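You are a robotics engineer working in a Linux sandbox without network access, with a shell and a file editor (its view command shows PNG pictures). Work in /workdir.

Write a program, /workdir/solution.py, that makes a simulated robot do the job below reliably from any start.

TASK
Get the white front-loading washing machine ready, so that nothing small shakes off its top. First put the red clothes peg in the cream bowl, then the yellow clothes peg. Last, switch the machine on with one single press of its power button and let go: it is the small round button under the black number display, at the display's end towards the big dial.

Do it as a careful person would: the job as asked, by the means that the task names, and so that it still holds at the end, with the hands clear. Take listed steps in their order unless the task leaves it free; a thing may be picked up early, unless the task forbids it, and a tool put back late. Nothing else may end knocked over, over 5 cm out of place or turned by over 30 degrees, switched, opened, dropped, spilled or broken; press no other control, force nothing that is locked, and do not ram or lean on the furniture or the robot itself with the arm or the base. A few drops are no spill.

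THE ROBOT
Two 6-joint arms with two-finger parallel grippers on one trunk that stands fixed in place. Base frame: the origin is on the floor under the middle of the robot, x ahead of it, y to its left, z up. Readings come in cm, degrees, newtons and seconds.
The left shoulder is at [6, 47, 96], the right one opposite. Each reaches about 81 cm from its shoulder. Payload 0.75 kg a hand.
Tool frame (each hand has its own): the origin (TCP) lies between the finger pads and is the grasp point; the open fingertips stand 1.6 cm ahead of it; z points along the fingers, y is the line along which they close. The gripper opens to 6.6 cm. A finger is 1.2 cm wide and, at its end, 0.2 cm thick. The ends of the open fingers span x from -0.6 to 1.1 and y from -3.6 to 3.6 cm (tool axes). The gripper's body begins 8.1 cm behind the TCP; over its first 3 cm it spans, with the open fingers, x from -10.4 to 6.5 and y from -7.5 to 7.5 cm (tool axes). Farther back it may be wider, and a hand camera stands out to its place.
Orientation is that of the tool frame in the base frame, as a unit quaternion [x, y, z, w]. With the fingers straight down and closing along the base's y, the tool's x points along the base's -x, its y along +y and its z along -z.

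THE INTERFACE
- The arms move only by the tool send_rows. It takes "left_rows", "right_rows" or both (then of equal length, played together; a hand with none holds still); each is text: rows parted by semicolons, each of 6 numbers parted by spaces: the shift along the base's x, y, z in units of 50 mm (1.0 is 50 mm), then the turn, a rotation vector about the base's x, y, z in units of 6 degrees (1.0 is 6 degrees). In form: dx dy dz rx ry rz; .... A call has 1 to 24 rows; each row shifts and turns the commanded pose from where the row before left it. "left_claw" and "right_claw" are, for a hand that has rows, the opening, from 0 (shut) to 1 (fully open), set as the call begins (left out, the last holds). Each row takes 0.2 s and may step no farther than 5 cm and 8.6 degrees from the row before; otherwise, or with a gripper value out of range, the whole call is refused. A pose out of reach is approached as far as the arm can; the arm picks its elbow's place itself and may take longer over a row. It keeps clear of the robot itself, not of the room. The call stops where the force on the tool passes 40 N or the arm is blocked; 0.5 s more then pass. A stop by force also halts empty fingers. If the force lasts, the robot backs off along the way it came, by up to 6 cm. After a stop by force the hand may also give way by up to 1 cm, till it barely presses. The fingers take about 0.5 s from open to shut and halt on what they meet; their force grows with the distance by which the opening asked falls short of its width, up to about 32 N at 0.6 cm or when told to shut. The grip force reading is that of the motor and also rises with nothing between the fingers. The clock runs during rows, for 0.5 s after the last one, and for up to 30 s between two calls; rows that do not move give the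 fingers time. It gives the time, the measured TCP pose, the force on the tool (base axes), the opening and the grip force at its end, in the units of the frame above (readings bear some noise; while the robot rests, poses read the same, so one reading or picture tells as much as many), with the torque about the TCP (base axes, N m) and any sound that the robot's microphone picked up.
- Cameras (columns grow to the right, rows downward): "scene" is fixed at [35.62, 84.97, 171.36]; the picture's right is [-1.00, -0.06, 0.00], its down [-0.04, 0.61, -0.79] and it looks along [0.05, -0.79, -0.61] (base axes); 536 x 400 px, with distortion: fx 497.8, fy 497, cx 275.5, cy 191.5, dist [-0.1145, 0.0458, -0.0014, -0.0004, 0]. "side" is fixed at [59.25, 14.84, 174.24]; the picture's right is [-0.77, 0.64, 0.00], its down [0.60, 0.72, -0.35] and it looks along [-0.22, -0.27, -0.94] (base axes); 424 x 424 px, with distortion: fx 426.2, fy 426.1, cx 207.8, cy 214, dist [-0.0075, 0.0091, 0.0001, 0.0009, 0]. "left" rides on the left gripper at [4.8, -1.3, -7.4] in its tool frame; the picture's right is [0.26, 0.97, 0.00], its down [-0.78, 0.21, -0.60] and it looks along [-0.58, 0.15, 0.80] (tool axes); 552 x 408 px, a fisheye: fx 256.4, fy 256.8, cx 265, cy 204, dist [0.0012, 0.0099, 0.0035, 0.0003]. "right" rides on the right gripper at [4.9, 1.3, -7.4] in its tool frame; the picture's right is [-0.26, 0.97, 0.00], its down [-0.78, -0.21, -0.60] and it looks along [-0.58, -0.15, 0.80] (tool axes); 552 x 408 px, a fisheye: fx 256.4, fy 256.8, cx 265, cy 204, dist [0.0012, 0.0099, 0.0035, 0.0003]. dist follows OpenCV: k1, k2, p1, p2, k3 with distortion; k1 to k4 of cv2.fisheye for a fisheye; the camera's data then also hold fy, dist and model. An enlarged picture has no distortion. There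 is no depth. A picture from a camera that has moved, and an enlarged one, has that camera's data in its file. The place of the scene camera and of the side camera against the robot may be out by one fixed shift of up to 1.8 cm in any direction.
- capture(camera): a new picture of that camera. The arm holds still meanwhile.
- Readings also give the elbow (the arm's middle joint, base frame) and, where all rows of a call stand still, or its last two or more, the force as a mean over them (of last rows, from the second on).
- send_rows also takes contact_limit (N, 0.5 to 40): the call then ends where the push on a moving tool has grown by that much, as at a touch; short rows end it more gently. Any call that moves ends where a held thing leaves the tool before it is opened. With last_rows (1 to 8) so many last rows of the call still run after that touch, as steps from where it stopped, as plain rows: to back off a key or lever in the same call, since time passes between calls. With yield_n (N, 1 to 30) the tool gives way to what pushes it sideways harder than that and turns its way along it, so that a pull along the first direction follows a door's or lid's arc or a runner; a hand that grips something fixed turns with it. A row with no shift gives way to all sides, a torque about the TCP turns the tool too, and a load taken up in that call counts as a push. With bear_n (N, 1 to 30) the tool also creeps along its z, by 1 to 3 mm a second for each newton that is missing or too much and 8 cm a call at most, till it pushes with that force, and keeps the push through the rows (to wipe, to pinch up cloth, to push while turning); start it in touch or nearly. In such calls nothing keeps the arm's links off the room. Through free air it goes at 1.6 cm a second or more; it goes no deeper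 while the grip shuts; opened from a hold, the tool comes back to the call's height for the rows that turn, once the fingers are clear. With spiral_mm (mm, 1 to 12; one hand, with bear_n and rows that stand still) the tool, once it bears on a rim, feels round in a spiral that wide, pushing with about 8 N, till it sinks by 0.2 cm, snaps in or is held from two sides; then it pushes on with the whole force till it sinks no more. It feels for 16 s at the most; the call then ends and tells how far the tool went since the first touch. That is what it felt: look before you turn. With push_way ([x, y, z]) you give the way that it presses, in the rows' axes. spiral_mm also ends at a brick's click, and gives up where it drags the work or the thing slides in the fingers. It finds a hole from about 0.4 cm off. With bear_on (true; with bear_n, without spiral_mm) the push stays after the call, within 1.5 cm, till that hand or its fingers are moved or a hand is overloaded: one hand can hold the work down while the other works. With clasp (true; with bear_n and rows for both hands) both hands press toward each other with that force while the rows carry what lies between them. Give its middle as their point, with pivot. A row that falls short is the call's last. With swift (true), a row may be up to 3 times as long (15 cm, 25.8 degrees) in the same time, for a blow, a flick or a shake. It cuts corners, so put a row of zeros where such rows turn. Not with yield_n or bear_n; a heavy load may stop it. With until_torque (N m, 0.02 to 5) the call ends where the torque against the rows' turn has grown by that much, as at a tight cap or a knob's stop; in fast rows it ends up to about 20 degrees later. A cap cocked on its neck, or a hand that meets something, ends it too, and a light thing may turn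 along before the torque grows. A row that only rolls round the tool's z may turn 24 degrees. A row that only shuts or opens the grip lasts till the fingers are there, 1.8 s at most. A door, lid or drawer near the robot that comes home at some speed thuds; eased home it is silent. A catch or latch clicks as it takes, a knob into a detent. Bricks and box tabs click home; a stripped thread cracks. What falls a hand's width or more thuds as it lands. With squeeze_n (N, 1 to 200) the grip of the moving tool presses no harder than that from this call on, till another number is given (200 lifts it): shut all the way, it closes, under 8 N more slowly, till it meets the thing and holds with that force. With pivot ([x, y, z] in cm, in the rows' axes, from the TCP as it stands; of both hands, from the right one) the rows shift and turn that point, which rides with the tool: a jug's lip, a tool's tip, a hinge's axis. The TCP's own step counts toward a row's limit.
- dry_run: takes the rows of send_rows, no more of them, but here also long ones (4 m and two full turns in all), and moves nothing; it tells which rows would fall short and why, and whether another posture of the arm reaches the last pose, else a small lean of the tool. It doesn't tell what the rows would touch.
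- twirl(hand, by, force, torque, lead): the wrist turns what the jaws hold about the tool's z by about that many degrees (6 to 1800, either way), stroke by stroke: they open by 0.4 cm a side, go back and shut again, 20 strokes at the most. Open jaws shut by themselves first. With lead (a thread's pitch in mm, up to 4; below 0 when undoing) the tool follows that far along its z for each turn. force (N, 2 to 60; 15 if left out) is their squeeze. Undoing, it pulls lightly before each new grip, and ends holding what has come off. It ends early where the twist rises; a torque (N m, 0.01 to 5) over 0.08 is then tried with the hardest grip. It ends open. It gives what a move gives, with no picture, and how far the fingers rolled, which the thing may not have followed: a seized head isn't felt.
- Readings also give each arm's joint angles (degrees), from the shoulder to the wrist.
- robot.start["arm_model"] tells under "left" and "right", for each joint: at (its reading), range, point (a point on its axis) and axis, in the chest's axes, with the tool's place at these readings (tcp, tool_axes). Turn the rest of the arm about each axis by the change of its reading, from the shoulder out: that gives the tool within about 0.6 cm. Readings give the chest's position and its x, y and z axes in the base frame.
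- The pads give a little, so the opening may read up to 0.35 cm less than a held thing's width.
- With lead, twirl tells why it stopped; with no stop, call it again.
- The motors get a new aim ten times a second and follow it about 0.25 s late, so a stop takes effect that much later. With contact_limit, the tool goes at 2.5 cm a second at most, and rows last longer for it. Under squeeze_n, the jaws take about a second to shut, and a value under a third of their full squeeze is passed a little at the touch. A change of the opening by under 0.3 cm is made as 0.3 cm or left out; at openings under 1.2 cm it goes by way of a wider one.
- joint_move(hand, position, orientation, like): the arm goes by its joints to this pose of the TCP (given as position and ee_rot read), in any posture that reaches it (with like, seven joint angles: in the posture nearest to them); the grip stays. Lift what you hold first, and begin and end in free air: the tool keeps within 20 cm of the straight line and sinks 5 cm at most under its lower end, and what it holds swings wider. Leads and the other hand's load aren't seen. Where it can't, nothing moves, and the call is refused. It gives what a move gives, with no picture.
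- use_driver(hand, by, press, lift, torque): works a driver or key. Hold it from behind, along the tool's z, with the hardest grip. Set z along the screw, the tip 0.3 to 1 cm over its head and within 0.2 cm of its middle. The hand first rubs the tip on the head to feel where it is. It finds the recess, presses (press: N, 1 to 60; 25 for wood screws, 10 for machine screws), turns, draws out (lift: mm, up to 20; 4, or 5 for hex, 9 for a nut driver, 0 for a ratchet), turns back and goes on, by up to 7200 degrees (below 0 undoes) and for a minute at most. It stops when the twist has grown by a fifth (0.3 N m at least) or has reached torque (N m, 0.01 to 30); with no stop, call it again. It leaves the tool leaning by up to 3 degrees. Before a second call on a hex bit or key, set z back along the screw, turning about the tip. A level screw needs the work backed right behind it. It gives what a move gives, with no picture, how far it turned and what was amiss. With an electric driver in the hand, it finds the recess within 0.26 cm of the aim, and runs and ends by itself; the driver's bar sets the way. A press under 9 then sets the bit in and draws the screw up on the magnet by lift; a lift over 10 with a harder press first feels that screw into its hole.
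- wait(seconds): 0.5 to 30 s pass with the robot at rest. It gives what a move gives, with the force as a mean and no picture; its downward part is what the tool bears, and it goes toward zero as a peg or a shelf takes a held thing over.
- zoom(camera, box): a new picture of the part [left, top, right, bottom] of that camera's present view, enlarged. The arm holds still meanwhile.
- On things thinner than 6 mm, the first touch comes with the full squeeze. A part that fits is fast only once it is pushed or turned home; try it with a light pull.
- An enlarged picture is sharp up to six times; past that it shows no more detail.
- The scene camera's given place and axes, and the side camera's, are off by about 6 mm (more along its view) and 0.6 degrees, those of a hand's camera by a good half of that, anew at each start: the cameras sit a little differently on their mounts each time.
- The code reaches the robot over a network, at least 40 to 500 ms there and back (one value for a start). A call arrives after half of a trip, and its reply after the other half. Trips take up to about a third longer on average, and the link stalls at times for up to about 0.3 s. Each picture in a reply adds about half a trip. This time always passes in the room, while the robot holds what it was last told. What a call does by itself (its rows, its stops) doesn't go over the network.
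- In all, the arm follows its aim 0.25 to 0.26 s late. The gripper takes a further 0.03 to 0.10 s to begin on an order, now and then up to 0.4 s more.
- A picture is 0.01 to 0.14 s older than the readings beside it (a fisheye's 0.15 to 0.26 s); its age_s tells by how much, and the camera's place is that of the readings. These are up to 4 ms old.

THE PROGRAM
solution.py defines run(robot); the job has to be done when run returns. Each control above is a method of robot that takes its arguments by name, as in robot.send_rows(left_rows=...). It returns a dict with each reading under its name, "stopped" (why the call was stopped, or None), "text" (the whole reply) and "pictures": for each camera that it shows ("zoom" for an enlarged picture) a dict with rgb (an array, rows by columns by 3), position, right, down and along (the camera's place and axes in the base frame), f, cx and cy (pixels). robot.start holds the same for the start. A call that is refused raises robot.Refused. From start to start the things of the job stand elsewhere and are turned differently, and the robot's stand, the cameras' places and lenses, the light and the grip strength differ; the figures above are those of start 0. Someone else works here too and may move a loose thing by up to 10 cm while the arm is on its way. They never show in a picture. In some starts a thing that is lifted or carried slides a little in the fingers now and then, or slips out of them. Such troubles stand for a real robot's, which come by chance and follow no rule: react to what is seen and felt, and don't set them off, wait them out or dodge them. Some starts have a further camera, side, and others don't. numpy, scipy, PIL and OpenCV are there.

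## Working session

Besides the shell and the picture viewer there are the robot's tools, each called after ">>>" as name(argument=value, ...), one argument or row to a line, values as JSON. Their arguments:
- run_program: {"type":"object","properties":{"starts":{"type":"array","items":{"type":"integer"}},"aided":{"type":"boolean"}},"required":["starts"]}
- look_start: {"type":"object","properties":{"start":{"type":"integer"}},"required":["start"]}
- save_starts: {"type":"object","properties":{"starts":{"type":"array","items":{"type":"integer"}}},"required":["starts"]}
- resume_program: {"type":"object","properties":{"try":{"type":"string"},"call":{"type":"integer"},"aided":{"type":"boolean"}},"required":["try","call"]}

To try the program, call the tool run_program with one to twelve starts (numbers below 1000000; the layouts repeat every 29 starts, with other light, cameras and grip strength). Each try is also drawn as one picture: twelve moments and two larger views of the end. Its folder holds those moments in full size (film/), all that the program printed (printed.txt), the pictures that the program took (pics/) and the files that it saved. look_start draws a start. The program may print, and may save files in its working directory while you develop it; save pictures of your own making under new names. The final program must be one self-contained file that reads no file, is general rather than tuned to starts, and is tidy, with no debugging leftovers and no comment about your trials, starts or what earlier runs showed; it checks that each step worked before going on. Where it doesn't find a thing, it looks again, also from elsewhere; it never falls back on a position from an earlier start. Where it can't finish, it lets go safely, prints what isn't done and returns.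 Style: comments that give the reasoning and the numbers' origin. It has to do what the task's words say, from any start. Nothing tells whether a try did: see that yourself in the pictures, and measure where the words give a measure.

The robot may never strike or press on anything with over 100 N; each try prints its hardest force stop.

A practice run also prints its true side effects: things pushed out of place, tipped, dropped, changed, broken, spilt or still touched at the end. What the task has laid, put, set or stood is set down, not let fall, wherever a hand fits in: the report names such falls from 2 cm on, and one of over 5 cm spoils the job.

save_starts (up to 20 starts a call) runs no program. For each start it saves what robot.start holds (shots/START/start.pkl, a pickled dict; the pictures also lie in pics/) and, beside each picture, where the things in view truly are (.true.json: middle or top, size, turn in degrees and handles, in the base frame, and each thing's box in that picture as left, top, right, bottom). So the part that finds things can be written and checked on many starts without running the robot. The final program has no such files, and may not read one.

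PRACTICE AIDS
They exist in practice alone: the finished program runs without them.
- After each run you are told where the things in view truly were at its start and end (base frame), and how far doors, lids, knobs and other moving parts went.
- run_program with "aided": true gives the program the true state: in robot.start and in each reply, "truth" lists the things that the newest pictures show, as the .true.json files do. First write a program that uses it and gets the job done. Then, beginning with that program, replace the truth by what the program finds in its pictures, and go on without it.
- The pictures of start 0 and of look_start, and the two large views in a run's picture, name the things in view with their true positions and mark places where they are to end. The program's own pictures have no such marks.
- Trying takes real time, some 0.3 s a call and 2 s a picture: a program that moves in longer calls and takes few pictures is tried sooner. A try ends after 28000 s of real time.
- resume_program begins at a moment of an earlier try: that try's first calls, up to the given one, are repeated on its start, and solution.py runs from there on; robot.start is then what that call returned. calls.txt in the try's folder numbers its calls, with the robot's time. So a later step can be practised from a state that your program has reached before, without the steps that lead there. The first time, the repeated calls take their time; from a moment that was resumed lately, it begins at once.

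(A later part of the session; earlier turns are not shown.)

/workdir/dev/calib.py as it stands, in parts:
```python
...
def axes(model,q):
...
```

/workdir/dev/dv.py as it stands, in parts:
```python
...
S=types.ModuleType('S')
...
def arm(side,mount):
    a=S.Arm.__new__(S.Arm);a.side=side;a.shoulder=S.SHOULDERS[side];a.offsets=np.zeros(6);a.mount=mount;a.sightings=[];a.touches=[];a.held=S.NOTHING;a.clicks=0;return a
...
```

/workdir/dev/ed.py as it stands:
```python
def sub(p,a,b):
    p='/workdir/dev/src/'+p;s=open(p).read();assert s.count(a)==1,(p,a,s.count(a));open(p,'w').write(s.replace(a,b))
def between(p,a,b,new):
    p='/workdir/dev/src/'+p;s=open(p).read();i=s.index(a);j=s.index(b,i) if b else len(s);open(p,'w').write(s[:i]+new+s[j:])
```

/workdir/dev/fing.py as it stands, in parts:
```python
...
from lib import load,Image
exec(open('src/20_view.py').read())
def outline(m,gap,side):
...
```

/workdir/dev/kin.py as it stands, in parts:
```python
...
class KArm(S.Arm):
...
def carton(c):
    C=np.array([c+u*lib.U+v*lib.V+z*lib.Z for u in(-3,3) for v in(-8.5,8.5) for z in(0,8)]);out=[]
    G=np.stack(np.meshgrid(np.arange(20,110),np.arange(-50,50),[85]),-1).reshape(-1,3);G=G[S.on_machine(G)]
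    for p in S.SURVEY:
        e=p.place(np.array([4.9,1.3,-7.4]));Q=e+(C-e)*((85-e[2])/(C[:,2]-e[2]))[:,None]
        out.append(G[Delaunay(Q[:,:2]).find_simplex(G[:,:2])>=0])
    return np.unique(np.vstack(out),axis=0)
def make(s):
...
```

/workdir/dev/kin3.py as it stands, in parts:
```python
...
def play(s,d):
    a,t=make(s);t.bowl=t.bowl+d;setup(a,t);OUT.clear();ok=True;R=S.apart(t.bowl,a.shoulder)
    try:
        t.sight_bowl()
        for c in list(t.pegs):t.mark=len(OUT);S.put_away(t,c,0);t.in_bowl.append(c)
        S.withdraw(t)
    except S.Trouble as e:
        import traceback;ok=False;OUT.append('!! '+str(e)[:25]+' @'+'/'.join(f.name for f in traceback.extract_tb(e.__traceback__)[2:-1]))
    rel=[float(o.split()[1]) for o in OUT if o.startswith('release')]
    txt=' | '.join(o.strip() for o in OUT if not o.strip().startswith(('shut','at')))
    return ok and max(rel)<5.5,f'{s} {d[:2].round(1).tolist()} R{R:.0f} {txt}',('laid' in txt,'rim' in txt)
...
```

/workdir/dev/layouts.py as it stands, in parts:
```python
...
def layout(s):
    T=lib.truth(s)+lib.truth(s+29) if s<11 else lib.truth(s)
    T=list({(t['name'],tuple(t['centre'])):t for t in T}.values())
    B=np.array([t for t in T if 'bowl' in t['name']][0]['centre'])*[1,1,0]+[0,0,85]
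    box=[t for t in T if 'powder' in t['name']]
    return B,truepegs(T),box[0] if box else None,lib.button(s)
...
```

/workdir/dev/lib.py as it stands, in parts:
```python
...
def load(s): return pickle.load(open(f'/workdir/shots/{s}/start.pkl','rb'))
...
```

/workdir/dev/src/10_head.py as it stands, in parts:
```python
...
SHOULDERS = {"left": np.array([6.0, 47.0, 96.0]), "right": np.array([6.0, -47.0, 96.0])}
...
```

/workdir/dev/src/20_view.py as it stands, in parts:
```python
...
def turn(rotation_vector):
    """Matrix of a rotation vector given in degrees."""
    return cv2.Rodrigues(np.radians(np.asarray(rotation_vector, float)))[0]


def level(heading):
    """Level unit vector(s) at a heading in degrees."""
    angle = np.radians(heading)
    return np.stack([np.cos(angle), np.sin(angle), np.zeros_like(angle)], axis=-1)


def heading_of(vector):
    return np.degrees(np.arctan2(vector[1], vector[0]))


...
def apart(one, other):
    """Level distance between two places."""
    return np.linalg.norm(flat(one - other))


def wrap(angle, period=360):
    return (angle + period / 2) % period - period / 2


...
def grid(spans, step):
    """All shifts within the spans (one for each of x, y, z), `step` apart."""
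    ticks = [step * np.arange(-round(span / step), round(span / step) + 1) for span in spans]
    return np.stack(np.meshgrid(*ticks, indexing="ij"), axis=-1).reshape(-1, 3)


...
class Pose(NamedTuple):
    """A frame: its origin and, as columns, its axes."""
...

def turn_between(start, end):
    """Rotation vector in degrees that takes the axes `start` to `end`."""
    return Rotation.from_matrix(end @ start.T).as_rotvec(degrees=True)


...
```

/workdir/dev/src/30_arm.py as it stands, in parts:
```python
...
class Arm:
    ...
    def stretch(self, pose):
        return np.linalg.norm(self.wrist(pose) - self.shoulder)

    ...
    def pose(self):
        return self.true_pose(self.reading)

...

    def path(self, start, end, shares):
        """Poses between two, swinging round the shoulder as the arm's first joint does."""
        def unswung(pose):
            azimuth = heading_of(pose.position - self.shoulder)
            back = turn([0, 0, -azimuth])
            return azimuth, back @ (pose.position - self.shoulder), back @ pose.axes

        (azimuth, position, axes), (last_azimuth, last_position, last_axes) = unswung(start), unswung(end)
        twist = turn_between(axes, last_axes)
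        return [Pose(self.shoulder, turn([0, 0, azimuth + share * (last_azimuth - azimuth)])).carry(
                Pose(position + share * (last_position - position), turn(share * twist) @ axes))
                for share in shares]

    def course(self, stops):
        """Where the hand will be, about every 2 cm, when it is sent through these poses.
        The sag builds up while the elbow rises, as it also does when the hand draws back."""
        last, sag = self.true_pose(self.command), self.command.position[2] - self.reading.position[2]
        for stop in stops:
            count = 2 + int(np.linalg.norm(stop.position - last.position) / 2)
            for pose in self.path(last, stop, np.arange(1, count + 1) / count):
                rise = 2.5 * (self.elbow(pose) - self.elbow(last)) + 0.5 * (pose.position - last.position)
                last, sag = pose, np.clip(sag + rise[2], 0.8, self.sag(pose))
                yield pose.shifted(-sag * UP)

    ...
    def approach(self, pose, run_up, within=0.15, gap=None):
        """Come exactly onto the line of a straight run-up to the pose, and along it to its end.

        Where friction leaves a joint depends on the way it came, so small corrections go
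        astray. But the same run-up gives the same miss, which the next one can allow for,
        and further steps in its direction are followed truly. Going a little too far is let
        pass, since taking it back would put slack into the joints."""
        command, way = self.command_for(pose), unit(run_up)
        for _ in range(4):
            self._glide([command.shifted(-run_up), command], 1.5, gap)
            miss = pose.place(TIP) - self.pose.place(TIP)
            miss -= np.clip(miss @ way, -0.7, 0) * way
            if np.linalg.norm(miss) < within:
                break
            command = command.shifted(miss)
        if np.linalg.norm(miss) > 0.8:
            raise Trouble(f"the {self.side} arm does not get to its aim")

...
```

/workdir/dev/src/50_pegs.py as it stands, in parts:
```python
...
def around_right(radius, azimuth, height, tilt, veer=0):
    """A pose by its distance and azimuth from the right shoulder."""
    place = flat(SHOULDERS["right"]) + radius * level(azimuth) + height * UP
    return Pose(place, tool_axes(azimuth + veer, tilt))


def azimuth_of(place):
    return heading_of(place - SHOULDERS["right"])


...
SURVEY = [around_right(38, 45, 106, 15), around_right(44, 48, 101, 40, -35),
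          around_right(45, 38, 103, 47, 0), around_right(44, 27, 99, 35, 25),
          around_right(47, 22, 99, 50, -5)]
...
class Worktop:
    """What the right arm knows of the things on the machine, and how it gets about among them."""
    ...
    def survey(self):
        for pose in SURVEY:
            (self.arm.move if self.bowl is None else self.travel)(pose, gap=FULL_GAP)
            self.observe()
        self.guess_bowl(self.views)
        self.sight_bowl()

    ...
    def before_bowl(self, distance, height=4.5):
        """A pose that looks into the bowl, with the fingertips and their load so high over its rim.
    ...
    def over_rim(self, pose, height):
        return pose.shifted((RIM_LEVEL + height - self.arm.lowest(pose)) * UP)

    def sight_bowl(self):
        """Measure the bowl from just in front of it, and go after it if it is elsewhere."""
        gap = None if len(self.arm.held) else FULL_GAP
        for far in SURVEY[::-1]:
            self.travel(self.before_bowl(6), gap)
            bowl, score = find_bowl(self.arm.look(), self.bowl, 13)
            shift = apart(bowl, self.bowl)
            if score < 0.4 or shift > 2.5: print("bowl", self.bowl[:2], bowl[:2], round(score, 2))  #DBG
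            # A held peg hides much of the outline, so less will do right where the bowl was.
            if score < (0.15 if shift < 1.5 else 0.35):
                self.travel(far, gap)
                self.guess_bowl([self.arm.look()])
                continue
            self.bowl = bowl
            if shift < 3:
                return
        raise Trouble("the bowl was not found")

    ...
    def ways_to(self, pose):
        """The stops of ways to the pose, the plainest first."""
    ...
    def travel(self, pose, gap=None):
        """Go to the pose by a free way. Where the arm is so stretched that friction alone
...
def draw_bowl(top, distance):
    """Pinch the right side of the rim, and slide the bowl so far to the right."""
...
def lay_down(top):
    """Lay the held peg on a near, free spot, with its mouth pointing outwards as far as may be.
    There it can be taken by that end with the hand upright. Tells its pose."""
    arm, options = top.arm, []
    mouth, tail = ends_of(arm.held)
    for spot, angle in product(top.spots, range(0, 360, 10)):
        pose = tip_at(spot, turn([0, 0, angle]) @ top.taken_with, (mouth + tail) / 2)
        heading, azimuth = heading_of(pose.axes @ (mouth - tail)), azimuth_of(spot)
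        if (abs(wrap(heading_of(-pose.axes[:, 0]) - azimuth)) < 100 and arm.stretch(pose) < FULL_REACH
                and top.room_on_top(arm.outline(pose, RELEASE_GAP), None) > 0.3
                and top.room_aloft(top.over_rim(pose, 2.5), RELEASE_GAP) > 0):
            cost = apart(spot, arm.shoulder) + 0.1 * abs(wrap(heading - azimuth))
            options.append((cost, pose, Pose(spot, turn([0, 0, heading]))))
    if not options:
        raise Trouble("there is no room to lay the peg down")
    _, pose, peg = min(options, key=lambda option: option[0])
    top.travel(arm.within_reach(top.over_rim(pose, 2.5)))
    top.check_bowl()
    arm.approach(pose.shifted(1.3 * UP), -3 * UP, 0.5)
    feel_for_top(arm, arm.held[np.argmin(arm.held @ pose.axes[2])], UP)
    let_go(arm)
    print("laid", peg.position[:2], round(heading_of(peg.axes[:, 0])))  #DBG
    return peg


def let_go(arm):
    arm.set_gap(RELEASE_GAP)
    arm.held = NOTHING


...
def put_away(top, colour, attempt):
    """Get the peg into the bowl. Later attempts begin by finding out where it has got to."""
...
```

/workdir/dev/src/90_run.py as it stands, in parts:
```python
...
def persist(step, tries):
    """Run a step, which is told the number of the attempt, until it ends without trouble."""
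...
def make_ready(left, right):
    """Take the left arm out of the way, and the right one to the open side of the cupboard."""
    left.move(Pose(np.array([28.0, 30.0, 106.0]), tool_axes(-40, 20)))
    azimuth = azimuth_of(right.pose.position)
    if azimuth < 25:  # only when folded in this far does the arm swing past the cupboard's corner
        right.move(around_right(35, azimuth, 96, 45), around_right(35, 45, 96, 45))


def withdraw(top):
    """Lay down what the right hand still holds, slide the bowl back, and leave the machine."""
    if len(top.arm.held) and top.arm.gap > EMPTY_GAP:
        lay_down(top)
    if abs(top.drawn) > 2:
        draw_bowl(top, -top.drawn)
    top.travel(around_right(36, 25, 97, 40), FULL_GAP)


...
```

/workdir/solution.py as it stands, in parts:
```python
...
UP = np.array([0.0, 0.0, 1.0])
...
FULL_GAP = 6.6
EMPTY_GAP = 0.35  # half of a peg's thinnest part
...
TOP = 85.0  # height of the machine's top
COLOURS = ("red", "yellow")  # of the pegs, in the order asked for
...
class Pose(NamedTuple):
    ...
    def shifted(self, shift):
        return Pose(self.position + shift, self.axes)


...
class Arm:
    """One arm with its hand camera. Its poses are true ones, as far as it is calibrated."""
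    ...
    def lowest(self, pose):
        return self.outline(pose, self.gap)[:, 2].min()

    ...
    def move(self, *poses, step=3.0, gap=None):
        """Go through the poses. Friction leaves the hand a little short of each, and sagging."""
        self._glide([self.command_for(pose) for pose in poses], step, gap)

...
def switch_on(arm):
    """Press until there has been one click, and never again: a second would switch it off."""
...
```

View /workdir/runs/024_start3/film.png

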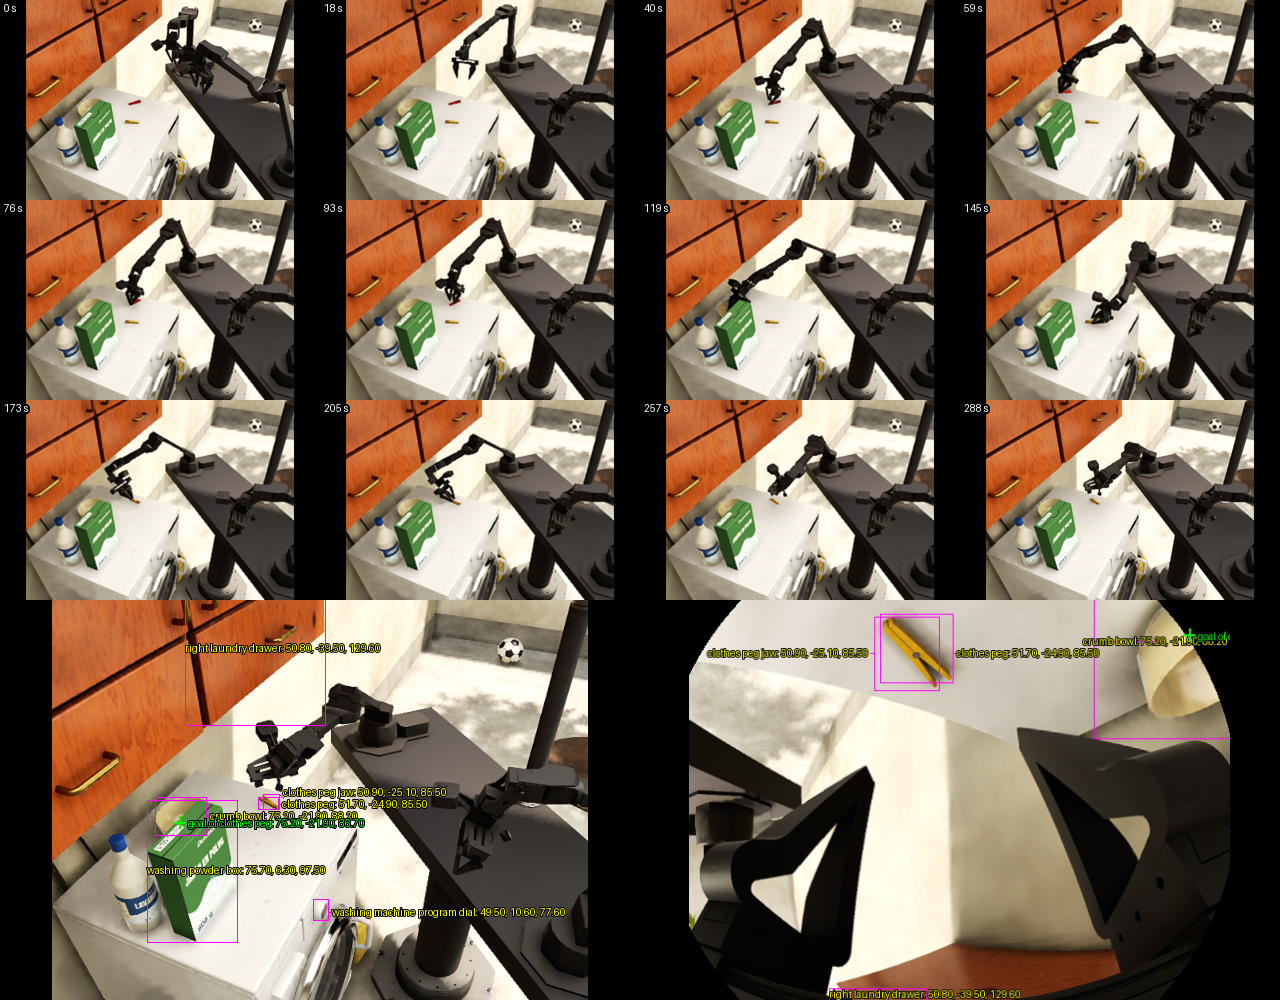

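```bash
cd /workdir/dev; head -20 ../runs/024_start20/printed.txt; python3 - <<'E'
from dv import *
from scipy.spatial.transform import Rotation as R
for run,lo,hi in(('024_start3',111,116),('024_start10',116,121),('024_start20',112,124)):
    M=pickle.load(open(f'/workdir/runs/{run}/moves.pkl','rb'));print(run)
    for m in M:
        k=m['k'].get('right_rows')
        if k and lo<=m['n']<=hi:
            rows=np.array([r.split() for r in k.split(';')],float);A=R.from_quat(m['right_ee_rot']).as_matrix();p=np.array(m['right_position'])
            print(m['n'],len(rows),'turn',rows[:,3:].sum(0)*6,'veer %.0f'%S.wrap(S.heading_of(A[:,1])-90-S.azimuth_of(p)),m['right_joint angles'])
# start headings
import glob
V={'left':[],'right':[]}
for f in glob.glob('/workdir/shots/*/start.pkl'):
    s=pickle.load(open(f,'rb'))
    for side in V:
        A=R.from_quat(s[side+'_ee_rot']).as_matrix();p=np.array(s[side+'_position'])
        V[side].append((round(S.wrap(S.heading_of(A[:,1])-90-S.heading_of(p-S.SHOULDERS[side]))),round(np.degrees(np.arccos(-A[2,2])))))
for k in V:print(k,sorted(set(V[k])))
E
```

```text
grasp r [ 52.7 -21.8] -98 [0.5, 180.0, 10.0, 0.0, 3.8] 0.0
   shut 1.2 True [0.36 0.04 0.14]
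laid [ 52.67 -21.83] 112
grasp r [ 52.7 -21.8] 112 [1.5, 0.0, 20.0, 0.0, 3.8] 0.0
   shut 0.97 True [-0.01  0.04  0.09]
release 2.9 tilt 48 59.0
in r 6.8 
grasp y [60.3  2.1] -139 [0.5, 175.0, 50.0, 0.0, 4.0] 0.0
   shut 1.17 True [ 0.07 -0.01  0.17]
laid [ 52.67 -21.83] -53
grasp y [ 52.7 -21.8] -53 [0.5, 0.0, 35.0, 0.0, 3.8] 0.0
  CALL 117 None None
  CALL 118 None None
  CALL 125 None None
   shut 0.78 True [3.24 2.16 0.74]
  CALL 136 None None
bowl [67.84 -9.55] [67.69 -9.2 ] 0.29
release 3.4 tilt 48 58.6
  CALL 138 None None
  CALL 141 None None
024_start3
111 2 turn [0. 0. 0.] veer 102 [8.5, 54.2, 0.0, 53.3, 44.3, 99.0, -120.6]
112 5 turn [0. 0. 0.] veer 102 [8.5, 54.2, 0.0, 53.4, 43.9, 98.9, -120.6]
113 12 turn [  1.71 -11.13  -0.  ] veer 102 [8.6, 46.5, 0.0, 51.7, 44.0, 99.6, -119.9]
114 24 turn [  0.05 -10.87  79.01] veer 123 [11.3, 63.3, 0.0, 14.7, 43.9, 122.8, -122.7]
115 24 turn [  0.65 -13.25  96.39] veer 123 [11.4, 63.3, 0.0, 15.4, 43.5, 122.8, -123.0]
116 4 turn [-0.01 -0.03  0.27] veer 123 [11.5, 61.3, 0.0, 26.3, 41.0, 118.2, -128.2]
024_start10
116 2 turn [0. 0. 0.] veer 99 [13.0, 58.2, 0.0, 43.4, 42.8, 101.5, -112.7]
117 5 turn [0. 0. 0.] veer 100 [13.0, 58.2, 0.0, 43.4, 42.8, 101.7, -112.7]
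118 13 turn [  2.67 -11.45  -0.  ] veer 100 [12.9, 51.0, 0.0, 39.9, 42.9, 102.9, -111.4]
119 24 turn [  1.62 -10.79  78.82] veer 112 [14.2, 61.7, 0.0, 14.1, 44.2, 118.0, -112.1]
120 24 turn [  2.34 -13.11  96.15] veer 113 [14.2, 63.2, 0.0, 13.2, 44.2, 118.8, -112.3]
121 5 turn [-0.04 -0.06  0.09] veer 113 [14.3, 59.3, 0.0, 27.4, 41.4, 112.8, -118.9]
024_start20
112 2 turn [0. 0. 0.] veer 98 [12.2, 58.8, 0.0, 44.5, 46.8, 100.4, -114.7]
113 2 turn [0. 0. 0.] veer 98 [12.2, 58.9, 0.0, 44.5, 46.9, 100.3, -114.9]
114 2 turn [0. 0. 0.] veer 98 [12.2, 58.9, 0.0, 44.5, 47.0, 100.3, -114.9]
115 5 turn [0. 0. 0.] veer 98 [12.2, 58.9, 0.0, 44.5, 47.0, 100.4, -114.9]
116 13 turn [  2.55 -11.67  -0.  ] veer 99 [12.1, 51.5, 0.0, 41.9, 46.6, 101.1, -113.4]
117 24 turn [ -1.46 -11.65  79.72] veer 111 [13.6, 62.9, 0.0, 14.2, 47.8, 116.8, -112.2]
118 24 turn [ -1.08 -14.28  97.26] veer 112 [13.7, 63.3, 0.0, 13.2, 47.9, 117.9, -112.1]
119 4 turn [ 0.   -0.02  0.11] veer 112 [13.7, 60.9, 0.0, 26.0, 44.9, 112.2, -119.3]
121 9 turn [ 0.03 -0.06 -0.21] veer 114 [11.8, 66.0, 0.0, 24.7, 43.4, 111.1, -123.6]
122 12 turn [0. 0. 0.] veer 111 [14.4, 57.8, 0.0, 37.2, 43.0, 105.9, -124.9]
left [(0, 0), (0, 1), (50, 0), (60, 1), (61, 0), (61, 1), (62, 1)]
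right [(-61, 1), (-60, 0), (-60, 1), (-59, 1), (-50, 0), (-50, 1), (-49, 0), (-49, 1), (-39, 0), (-39, 1), (-38, 1), (-37, 0), (-37, 1), (68, 2), (70, 1), (70, 3)]
```

```bash
cd /workdir/dev; python3 - <<'E'
from ed import *
between('30_arm.py','    def path(self','    def course(self','''    def path(self, start, end, shares):
        """Poses between two. The hand swings round the shoulder as the arm's first joint does,
        and it turns by way of facing outwards, since the wrist can't follow round the back."""
        def taken_apart(pose):
            azimuth = heading_of(pose.position - self.shoulder)
            heading = azimuth + wrap(hand_heading(pose) - azimuth)
            place = turn([0, 0, -azimuth]) @ (pose.position - self.shoulder)
            return np.r_[azimuth, heading, place], turn([0, 0, -heading]) @ pose.axes

        (first, axes), (last, last_axes) = taken_apart(start), taken_apart(end)
        tipping, poses = turn_between(axes, last_axes), []
        for share in shares:
            azimuth, heading, *place = first + share * (last - first)
            poses.append(Pose(self.shoulder + turn([0, 0, azimuth]) @ place,
                              turn([0, 0, heading]) @ turn(share * tipping) @ axes))
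        return poses

''')
sub('20_view.py','''def turn_between(start, end):''','''def hand_heading(pose):
    """The heading that the hand faces: square to the line along which its fingers close."""
    return heading_of(pose.axes[:, 1]) - 90


def turn_between(start, end):''')
sub('30_arm.py','''        if np.linalg.norm(miss) > 0.8:
''','''        if np.linalg.norm(miss) > 0.8 or np.linalg.norm(turn_between(self.pose.axes, pose.axes)) > 12:
''')
sub('50_pegs.py','abs(wrap(heading_of(-pose.axes[:, 0]) - azimuth)) < 100','abs(wrap(hand_heading(pose) - azimuth)) < 100')
E
cat > /tmp/d2.py <<'E'
import sys;sys.path.insert(0,'/workdir/dev')
from kin3 import *
import kin,collections
C=collections.Counter();W=[0,0,99]
f0=S.Worktop.free_way
def f(self,pose,gap):
    r=f0(self,pose,gap)
    for i,w in enumerate(self.ways_to(pose)):
        if len(w)==len(r) and all(np.allclose(a.position,b.position) for a,b in zip(w,r)):break
    kind='direct' if i==0 else 'lift' if i<6 else 'back8' if i<11 else 'back16' if i<16 else 'bow' if i<22 else 'swing'
    C[kind,bool(len(self.arm.held))]+=1
    return r
S.Worktop.free_way=f
s0=KArm._send
def snd(s,poses,gap=None,**o):
    for p in poses:
        W[0]=max(W[0],s.stretch(p));W[1]=max(W[1],abs(S.wrap(S.hand_heading(p)-S.azimuth_of(p.position))))
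    return s0(s,poses,gap,**o)
KArm._send=snd
if sys.argv[1]=='plain':
    for s in range(29):
        ok,o,f_=play(s,np.zeros(3))
        if not ok or any(f_):print(o)
else:
  rng=np.random.default_rng(int(sys.argv[1]));n=0
  while n<int(sys.argv[2]):
    s=int(rng.integers(29));a,t=make(s);bt=layout(s)[3]
    if bt is None or len(t.pegs)<2:continue
    d=rng.uniform(5,10)*S.level(rng.uniform(0,360));p=t.bowl+d;u,v=(p-bt)@lib.U,(p-bt)@lib.V
    if not(5<u<51 and -10<v<41) or S.apart(p,a.shoulder)>81:continue
    if min(np.linalg.norm((q.place(S.grid([3.6,0,0],.4))-p)[:,:2],axis=1).min() for q in t.pegs.values())<6:continue
    if t.carton is not None and t.carton.query(p[:2])[0]<7.3:continue
    n+=1;ok,o,f_=play(s,d)
    if not ok:print(o)
print(dict(C),W)
E
(python3 /tmp/d2.py plain > /tmp/k1.txt 2>&1; python3 /tmp/d2.py 3 60 >> /tmp/k1.txt 2>&1) & python3 /tmp/d2.py 4 90 > /tmp/k2.txt 2>&1; wait; cut -c1-330 /tmp/k1.txt /tmp/k2.txt
```

```text
17 [0.0, 0.0] R75 grasp r [ 53.9 -16.8] -107 [0.5, 180.0, 40.0, 0.0, 3.8] 0.0 | laid [ 53.95 -16.82] -57 | grasp r [ 53.9 -16.8] -57 [2.4, 0.0, 20.0, 0.0, 3.8] 0.0 | release 3.5 tilt 60 58.7 | grasp y [57.2 -8.8] 76 [2.4, -5.0, 35.0, 0.0, 4.0] 0.0 | release 4.1 tilt 60 58.7
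{('direct', False): 125, ('lift', False): 41, ('direct', True): 108, ('bow', False): 2, ('swing', True): 1, ('back8', False): 1, ('back16', False): 2, ('back8', True): 1, ('lift', True): 3, ('back16', True): 1} [np.float64(59.49328519139616), np.float64(104.28771339922115), 99]
{('direct', False): 310, ('lift', False): 76, ('direct', True): 241, ('bow', False): 5, ('swing', True): 11, ('lift', True): 12, ('back16', False): 1, ('back16', True): 1, ('back8', True): 2, ('back8', False): 5, ('bow', True): 1, ('swing', False): 1} [np.float64(60.0863586629307), np.float64(102.58760091094648), 99]
{('direct', False): 438, ('lift', False): 116, ('direct', True): 364, ('back8', False): 7, ('swing', True): 11, ('lift', True): 17, ('bow', True): 5, ('back8', True): 4, ('back16', False): 4, ('back16', True): 3, ('swing', False): 4, ('bow', False): 5} [np.float64(60.480741987191024), np.float64(100.994730181201), 99]
```

```bash
cd /workdir/dev; python3 - <<'E'
from ed import *
sub('50_pegs.py','''        for far in SURVEY[::-1]:
            self.travel(self.before_bowl(6), gap)
''','''        for azimuth in (22, 34, 18, 42, 28):
            self.travel(self.before_bowl(6), gap)
''')
sub('50_pegs.py','''                self.travel(far, gap)
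                self.guess_bowl''','''                with suppress(Trouble):  # step back, but keep a held peg over the machine
                    self.travel(self.over_rim(around_right(52, azimuth, TOP, 40), 5), gap)
                self.guess_bowl''')
between('90_run.py','def withdraw(top)',None,'''def withdraw(top, attempt):
    """Lay down what the right hand still holds, slide the bowl back, and leave the machine."""
    arm = top.arm
    if len(arm.held) and arm.gap > EMPTY_GAP:
        if attempt < 2:
            lay_down(top)
        else:  # no spot could be got at, so straight down
            with suppress(Trouble):
                arm.move(arm.pose.shifted((TOP + 0.3 - arm.lowest(arm.pose)) * UP), step=1.0)
            let_go(arm)
    if abs(top.drawn) > 2:
        draw_bowl(top, -top.drawn)
    top.travel(around_right(36, 25, 97, 40), FULL_GAP)


def clear_top(top):
    """Put the pegs into the bowl, and withdraw however that went."""
    persist(lambda _: top.survey(), 2)
    try:
        for colour in COLOURS:
            persist(lambda attempt: put_away(top, colour, attempt), 8)
            top.in_bowl.append(colour)
    finally:
        try:
            persist(lambda attempt: withdraw(top, attempt), 3)
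        except Trouble as trouble:
            print(f"The right arm has not finished withdrawing, since {trouble}.")


def run(robot):
    left, right = Arm(robot, "left"), Arm(robot, "right")
    top = Worktop(right)
    try:
        make_ready(left, right)
        clear_top(top)
        switch_on(left)
        print("Both pegs are in the bowl, and the machine is on.")
    except (Trouble, robot.Refused) as trouble:
        not_done = [f"the {colour} peg is not in the bowl" for colour in COLOURS if colour not in top.in_bowl]
        print(f"Stopped, since {trouble}. Not done: {'; '.join(not_done + ['the machine is not on'])}.")
''')
E
sed -i 's/S.withdraw(t)/S.withdraw(t,0)/' kin3.py
./build.sh dev; cat >> ../solution.py <<'E'
MOST_FALL=0.3
E
```

```text
1426 ../solution.py
```

>>> run_program(
  starts=[3,10,20,17],
  aided=true,
)

```text
start 3: the program ran to its end; ended at 375 s after 227 calls; force stops 0; side effects: none; picture: runs/025_start3/film.png
truly, at the start (base frame, cm): clothes peg middle [51.6, -24.2, 85.5], turned 2.0 degrees; crumb bowl middle [75.2, -21.9, 88.2], turned -13.0 degrees; clothes peg middle [57.8, -8.6, 85.5], turned 152.0 degrees; washing machine power button middle [39.2, -1.0, 76.0], slid to -0.0 (shut 0.0, open 0.2); clothes peg jaw middle [51.7, -23.4, 85.5], turned to -0.0 degrees (shut 0.0, open 14.0); washing machine start button middle [31.7, -8.4, 76.0], slid to -0.0 (shut 0.0, open 0.2); right laundry drawer middle [50.8, -39.5, 129.6], slid to 0.0 (shut 0.0, open 21.8); clothes peg jaw middle [57.3, -9.3, 85.5], turned to -0.0 degrees (shut 0.0, open 14.0); washing machine program dial middle [49.5, 10.6, 77.6], turned to 0.0 degrees (shut 0.0, open 315.0)
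truly, at the end (base frame, cm): clothes peg middle [75.7, -22.4, 86.0], turned 25.0 degrees; crumb bowl middle [75.2, -21.9, 88.2], turned -13.0 degrees; clothes peg middle [75.8, -21.7, 87.0], turned 13.0 degrees; washing machine power button middle [39.2, -1.0, 76.0], slid to -0.0 (shut 0.0, open 0.2); washing machine start button middle [31.7, -8.4, 76.0], slid to -0.0 (shut 0.0, open 0.2); washing machine program dial middle [49.5, 10.6, 77.6], turned to 0.0 degrees (shut 0.0, open 315.0); right laundry drawer middle [50.8, -39.5, 129.6], slid to 0.0 (shut 0.0, open 21.8); clothes peg jaw middle [75.5, -21.6, 85.9], turned to -0.0 degrees (shut 0.0, open 14.0); clothes peg jaw middle [75.7, -20.9, 86.9], turned to -0.0 degrees (shut 0.0, open 14.0)
truly, parts that move: washing machine power button slides from 0 (shut) to 2 (open) mm: -0 at the start, -0 to 1.9 on the way, -0 at the end; clothes peg jaw turns from 0 (shut) to 14 (open) degrees: -0 at the start, -0 to -0 on the way, -0 at the end; washing machine start button slides from 0 (shut) to 2 (open) mm: -0 at the start, -0 to -0 on the way, -0 at the end; right laundry drawer slides from 0 (shut) to 218 (open) mm: 0 at the start, 0 to 0 on the way, 0 at the end; clothes peg jaw turns from 0 (shut) to 14 (open) degrees: -0 at the start, -0 to -0 on the way, -0 at the end; washing machine program dial turns from 0 (shut) to 315 (open) degrees: 0 at the start, 0 to 0 on the way, 0 at the end; washing machine soap drawer slides from 0 (shut) to 200 (open) mm: 0 at the start, 0 to 0 on the way, 0 at the end; clothes peg jaw turns from 0 (shut) to 14 (open) degrees: -0 at the start, -0 to -0 on the way, -0 at the end
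grasp r [ 52.  -23.3] 3 [1.5, 0.0, 15.0, 0.0, 3.8] 0.0
   shut 0.92 True [ 0.16 -0.25  0.09]
laid [ 51.83 -23.4 ] 22
grasp r [ 51.8 -23.4] 22 [1.5, 0.0, 15.0, 0.0, 3.8] 0.0
   shut 0.92 True [ 0.31 -0.55  0.05]
release 3.6 tilt 56 59.0
in r 5.2 
grasp y [57.7 -8.3] 153 [0.5, 190.0, 50.0, 0.0, 4.1] 0.0
   follow [ 9.95 -3.85] 0.52 0.36
Trying again, since the bowl is out of reach.
   follow [-9.9   3.85] 0.63 0.14
in y 0.0 [0.24 0.28 0.29]
in y 0.0 [0.21 0.28 0.29]
grasp y [57.7 -8.3] 153 [0.5, 190.0, 50.0, 0.0, 4.1] 0.0
   follow [ 9.35 -3.1 ] 0.53 0.35
grasp y [57.6 -8.5] 153 [2.4, -45.0, 20.0, -12.0, 5.1] 0.0
   shut 0.0 True [-0.09 -0.   -0.3 ]
Trying again, since the fingers missed the yellow peg.
   follow [-9.05  3.2 ] 0.65 0.14
in y 0.0 [0.25 0.28 0.29]
in y 0.0 [0.22 0.28 0.29]
grasp y [ 53.8 -18.4] 76 [1.5, 0.0, 30.0, 0.0, 3.8] 0.0
   shut 0.95 True [ 0.08 -0.19  0.04]
laid [ 51.78 -23.36] 25
grasp y [ 51.8 -23.4] 25 [1.5, 0.0, 30.0, 0.0, 3.8] 0.0
   shut 0.89 True [ 0.33 -0.24  0.08]
release 3.9 tilt 56 59.0
in y 6.1 [0.26 0.28 0.49]
  CALL 222 None click
   pressed 1 0.06 [-0.57 -0.   -0.29]
lit 0.42
Both pegs are in the bowl, and the machine is on.
calls 227 views 72

start 10: the program ran to its end; ended at 283 s after 176 calls; force stops 0; side effects: clothes peg was let fall 3 cm into its place; clothes peg was let fall 3 cm into its place; picture: runs/025_start10/film.png
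truly, at the start (base frame, cm): clothes peg middle [52.7, -20.9, 85.5], turned 131.0 degrees; crumb bowl middle [72.2, -16.5, 88.2], turned 73.0 degrees; clothes peg middle [56.5, -7.5, 85.5], turned -74.0 degrees; washing machine power button middle [39.2, -1.0, 76.0], slid to -0.0 (shut 0.0, open 0.2); clothes peg jaw middle [52.0, -21.3, 85.5], turned to -0.0 degrees (shut 0.0, open 14.0); washing machine start button middle [31.7, -8.4, 76.0], slid to -0.0 (shut 0.0, open 0.2); right laundry drawer middle [50.8, -39.5, 129.6], slid to 0.0 (shut 0.0, open 21.8); clothes peg jaw middle [57.4, -7.4, 85.5], turned to -0.0 degrees (shut 0.0, open 14.0); washing machine program dial middle [49.5, 10.6, 77.6], turned to 0.0 degrees (shut 0.0, open 315.0)
truly, at the end (base frame, cm): clothes peg middle [76.9, -22.1, 85.9], turned 22.0 degrees; crumb bowl middle [76.3, -21.1, 88.2], turned 73.0 degrees; clothes peg middle [76.2, -20.5, 85.6], turned 17.0 degrees; washing machine power button middle [39.2, -1.0, 76.0], slid to -0.0 (shut 0.0, open 0.2); washing machine start button middle [31.7, -8.4, 76.0], slid to -0.0 (shut 0.0, open 0.2); washing machine program dial middle [49.5, 10.6, 77.6], turned to 0.0 degrees (shut 0.0, open 315.0); right laundry drawer middle [50.8, -39.5, 129.6], slid to 0.0 (shut 0.0, open 21.8); clothes peg jaw middle [76.4, -20.4, 86.4], turned to -0.0 degrees (shut 0.0, open 14.0); clothes peg jaw middle [76.7, -21.3, 85.9], turned to -0.0 degrees (shut 0.0, open 14.0)
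truly, parts that move: washing machine power button slides from 0 (shut) to 2 (open) mm: -0 at the start, -0 to 0.9 on the way, -0 at the end; clothes peg jaw turns from 0 (shut) to 14 (open) degrees: -0 at the start, -0 to -0 on the way, -0 at the end; washing machine start button slides from 0 (shut) to 2 (open) mm: -0 at the start, -0 to -0 on the way, -0 at the end; right laundry drawer slides from 0 (shut) to 218 (open) mm: 0 at the start, 0 to 0 on the way, 0 at the end; clothes peg jaw turns from 0 (shut) to 14 (open) degrees: -0 at the start, -0 to -0 on the way, -0 at the end; washing machine program dial turns from 0 (shut) to 315 (open) degrees: 0 at the start, 0 to 0 on the way, 0 at the end; washing machine soap drawer slides from 0 (shut) to 200 (open) mm: 0 at the start, 0 to 0 on the way, 0 at the end; clothes peg jaw turns from 0 (shut) to 14 (open) degrees: -0 at the start, -0 to -0 on the way, -0 at the end
grasp r [ 53.5 -21.8] 131 [1.5, -5.0, 15.0, 0.0, 4.0] 0.0
   shut 0.97 True [0.01 0.07 0.15]
bowl [ 73.64 -17.3 ] [ 77.39 -22.25] 0.52
laid [ 53.6  -21.72] 26
grasp r [ 53.6 -21.7] 26 [2.4, 0.0, 15.0, 0.0, 3.8] 0.0
   shut 0.83 True [ 0.53 -0.76  0.11]
release 3.9 tilt 64 58.7
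in r 3.0 
grasp y [58.2 -8. ] -74 [0.5, 165.0, 50.0, 0.0, 4.2] 0.0
   shut 1.12 True [0.03 0.01 0.1 ]
laid [ 53.61 -21.92] 112
grasp y [ 53.6 -21.9] 112 [2.4, 0.0, 30.0, 0.0, 3.8] 0.0
   shut 0.83 True [-0.25  0.1   0.64]
release 4.3 tilt 64 58.7
in y 3.3 [0.23 0.27 0.44]
  CALL 171 None click
   pressed 1 0 [-0.59 -0.   -0.4 ]
lit 0.45
Both pegs are in the bowl, and the machine is on.
calls 176 views 49

start 20: the program ran to its end; ended at 337 s after 173 calls; force stops 0; side effects: none; picture: runs/025_start20/film.png
truly, at the start (base frame, cm): clothes peg middle [52.1, -21.2, 85.5], turned -98.0 degrees; crumb bowl middle [67.4, -8.8, 88.2], turned 22.0 degrees; clothes peg middle [59.6, 2.8, 85.5], turned -139.0 degrees; washing machine power button middle [39.2, -1.0, 76.0], slid to -0.0 (shut 0.0, open 0.2); right laundry drawer middle [50.8, -39.5, 129.6], slid to 0.0 (shut 0.0, open 21.8); clothes peg jaw middle [52.9, -21.5, 85.5], turned to -0.0 degrees (shut 0.0, open 14.0); washing machine start button middle [31.7, -8.4, 76.0], slid to -0.0 (shut 0.0, open 0.2); washing machine program dial middle [49.5, 10.6, 77.6], turned to 0.0 degrees (shut 0.0, open 315.0); clothes peg jaw middle [60.0, 2.1, 85.5], turned to -0.0 degrees (shut 0.0, open 14.0)
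truly, at the end (base frame, cm): clothes peg middle [67.8, -9.4, 85.9], turned 32.0 degrees; crumb bowl middle [67.4, -8.8, 88.2], turned 22.0 degrees; clothes peg middle [68.7, -9.0, 86.9], turned 31.0 degrees; washing machine power button middle [39.2, -1.0, 76.0], slid to -0.0 (shut 0.0, open 0.2); washing machine start button middle [31.7, -8.4, 76.0], slid to -0.0 (shut 0.0, open 0.2); washing machine program dial middle [49.5, 10.6, 77.6], turned to 0.0 degrees (shut 0.0, open 315.0); right laundry drawer middle [50.8, -39.5, 129.6], slid to 0.0 (shut 0.0, open 21.8); clothes peg jaw middle [67.4, -8.6, 85.9], turned to -0.0 degrees (shut 0.0, open 14.0); clothes peg jaw middle [68.4, -8.2, 87.0], turned to -0.0 degrees (shut 0.0, open 14.0)
truly, parts that move: washing machine power button slides from 0 (shut) to 2 (open) mm: -0 at the start, -0 to 2 on the way, -0 at the end; right laundry drawer slides from 0 (shut) to 218 (open) mm: 0 at the start, 0 to 0 on the way, 0 at the end; clothes peg jaw turns from 0 (shut) to 14 (open) degrees: -0 at the start, -0 to -0 on the way, -0 at the end; washing machine start button slides from 0 (shut) to 2 (open) mm: -0 at the start, -0 to -0 on the way, -0 at the end; washing machine program dial turns from 0 (shut) to 315 (open) degrees: 0 at the start, 0 to 0 on the way, 0 at the end; clothes peg jaw turns from 0 (shut) to 14 (open) degrees: -0 at the start, -0 to -0 on the way, -0 at the end; clothes peg jaw turns from 0 (shut) to 14 (open) degrees: -0 at the start, -0 to -0 on the way, -0 at the end; washing machine soap drawer slides from 0 (shut) to 200 (open) mm: 0 at the start, 0 to 0 on the way, 0 at the end
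grasp r [ 52.7 -21.8] -98 [0.5, 180.0, 10.0, 0.0, 3.8] 0.0
   shut 1.15 True [ 0.2  -0.06  0.1 ]
laid [ 52.66 -21.84] 112
grasp r [ 52.7 -21.8] 112 [1.5, 0.0, 25.0, 0.0, 3.8] 0.0
   shut 0.97 True [0.19 0.03 0.07]
release 2.7 tilt 48 59.0
in r 7.1 
grasp y [60.3  2. ] -139 [0.5, 175.0, 50.0, 0.0, 4.0] 0.0
   shut 1.2 True [ 0.23 -0.31  0.17]
laid [ 52.66 -21.84] -54
grasp y [ 52.7 -21.8] -54 [0.5, 0.0, 30.0, 0.0, 3.8] 0.0
   shut 1.1 True [-0.04 -0.1   0.05]
release 3.3 tilt 48 59.0
in y 6.3 [0.27 0.29 0.51]
  CALL 168 None click
   pressed 1 0.05 [-0.79 -0.03 -0.27]
lit 0.4
Both pegs are in the bowl, and the machine is on.
calls 173 views 47

start 17: the program ran to its end; ended at 393 s after 227 calls; force stops 0; side effects: none; picture: runs/025_start17/film.png
truly, at the start (base frame, cm): clothes peg middle [53.5, -16.8, 85.5], turned -107.0 degrees; crumb bowl middle [75.0, -17.6, 88.2], turned -83.0 degrees; clothes peg middle [57.7, -8.8, 85.5], turned 76.0 degrees; washing machine power button middle [39.2, -1.0, 76.0], slid to -0.0 (shut 0.0, open 0.2); right laundry drawer middle [50.8, -39.5, 129.6], slid to 0.0 (shut 0.0, open 21.8); clothes peg jaw middle [54.2, -17.1, 85.5], turned to -0.0 degrees (shut 0.0, open 14.0); washing machine start button middle [31.7, -8.4, 76.0], slid to -0.0 (shut 0.0, open 0.2); clothes peg jaw middle [56.9, -8.5, 85.5], turned to -0.0 degrees (shut 0.0, open 14.0); washing machine program dial middle [49.5, 10.6, 77.6], turned to 0.0 degrees (shut 0.0, open 315.0)
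truly, at the end (base frame, cm): clothes peg middle [75.5, -18.3, 85.9], turned 25.0 degrees; crumb bowl middle [75.0, -17.6, 88.2], turned -83.0 degrees; clothes peg middle [74.8, -16.9, 86.6], turned 25.0 degrees; washing machine power button middle [39.2, -1.0, 76.0], slid to -0.0 (shut 0.0, open 0.2); washing machine start button middle [31.7, -8.4, 76.0], slid to -0.0 (shut 0.0, open 0.2); washing machine program dial middle [49.5, 10.6, 77.6], turned to 0.0 degrees (shut 0.0, open 315.0); right laundry drawer middle [50.8, -39.5, 129.6], slid to 0.0 (shut 0.0, open 21.8); clothes peg jaw middle [74.7, -16.6, 85.9], turned to -0.0 degrees (shut 0.0, open 14.0); clothes peg jaw middle [75.3, -17.5, 85.9], turned to -0.0 degrees (shut 0.0, open 14.0)
truly, parts that move: washing machine power button slides from 0 (shut) to 2 (open) mm: -0 at the start, -0 to 0.8 on the way, -0 at the end; right laundry drawer slides from 0 (shut) to 218 (open) mm: 0 at the start, 0 to 0 on the way, 0 at the end; clothes peg jaw turns from 0 (shut) to 14 (open) degrees: -0 at the start, -0 to -0 on the way, -0 at the end; washing machine start button slides from 0 (shut) to 2 (open) mm: -0 at the start, -0 to -0 on the way, -0 at the end; clothes peg jaw turns from 0 (shut) to 14 (open) degrees: -0 at the start, -0 to -0 on the way, -0 at the end; washing machine program dial turns from 0 (shut) to 315 (open) degrees: 0 at the start, 0 to 0 on the way, 0 at the end; washing machine soap drawer slides from 0 (shut) to 200 (open) mm: 0 at the start, 0 to 0 on the way, 0 at the end; clothes peg jaw turns from 0 (shut) to 14 (open) degrees: -0 at the start, -0 to -0 on the way, -0 at the end
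grasp r [ 55.4 -17.7] -108 [2.4, 40.0, 10.0, 0.0, 5.0] 0.0
   shut 0.59 True [-0.04 -0.2   0.13]
laid [ 55.45 -17.67] 32
grasp r [ 55.4 -17.7] 32 [2.4, 0.0, 15.0, 0.0, 3.8] 0.0
   shut 0.0 True [ 0.47 -0.49  0.06]
Trying again, since the fingers missed the red peg.
in r 0.0 
in r 0.0 
grasp r [ 54.2 -18.9] 29 [2.4, 0.0, 10.0, 0.0, 3.8] 0.0
   shut 0.82 True [ 0.27 -0.47  0.02]
laid [ 54.11 -18.87] 29
grasp r [ 54.1 -18.9] 29 [2.4, 0.0, 10.0, 0.0, 3.8] 0.0
   shut 0.83 True [ 0.36 -0.67  0.03]
release 4.0 tilt 64 58.6
in r 2.6 
grasp y [58.9 -9.4] 76 [2.4, -5.0, 40.0, 0.0, 4.0] 0.0
   shut 0.81 True [-0.02  0.05  0.05]
bowl [ 76.54 -18.65] [ 76.69 -18.5 ] 0.4
laid [ 54.03 -18.92] 31
grasp y [ 54.  -18.9] 31 [2.4, 0.0, 30.0, 0.0, 3.8] 0.0
   shut 0.82 True [ 0.1  -0.15  0.06]
release 4.5 tilt 64 58.7
in y 3.6 [0.21 0.26 0.42]
  CALL 222 None click
   pressed 1 0.05 [-0.85 -0.07 -0.26]
lit 0.41
Both pegs are in the bowl, and the machine is on.
calls 227 views 60
```

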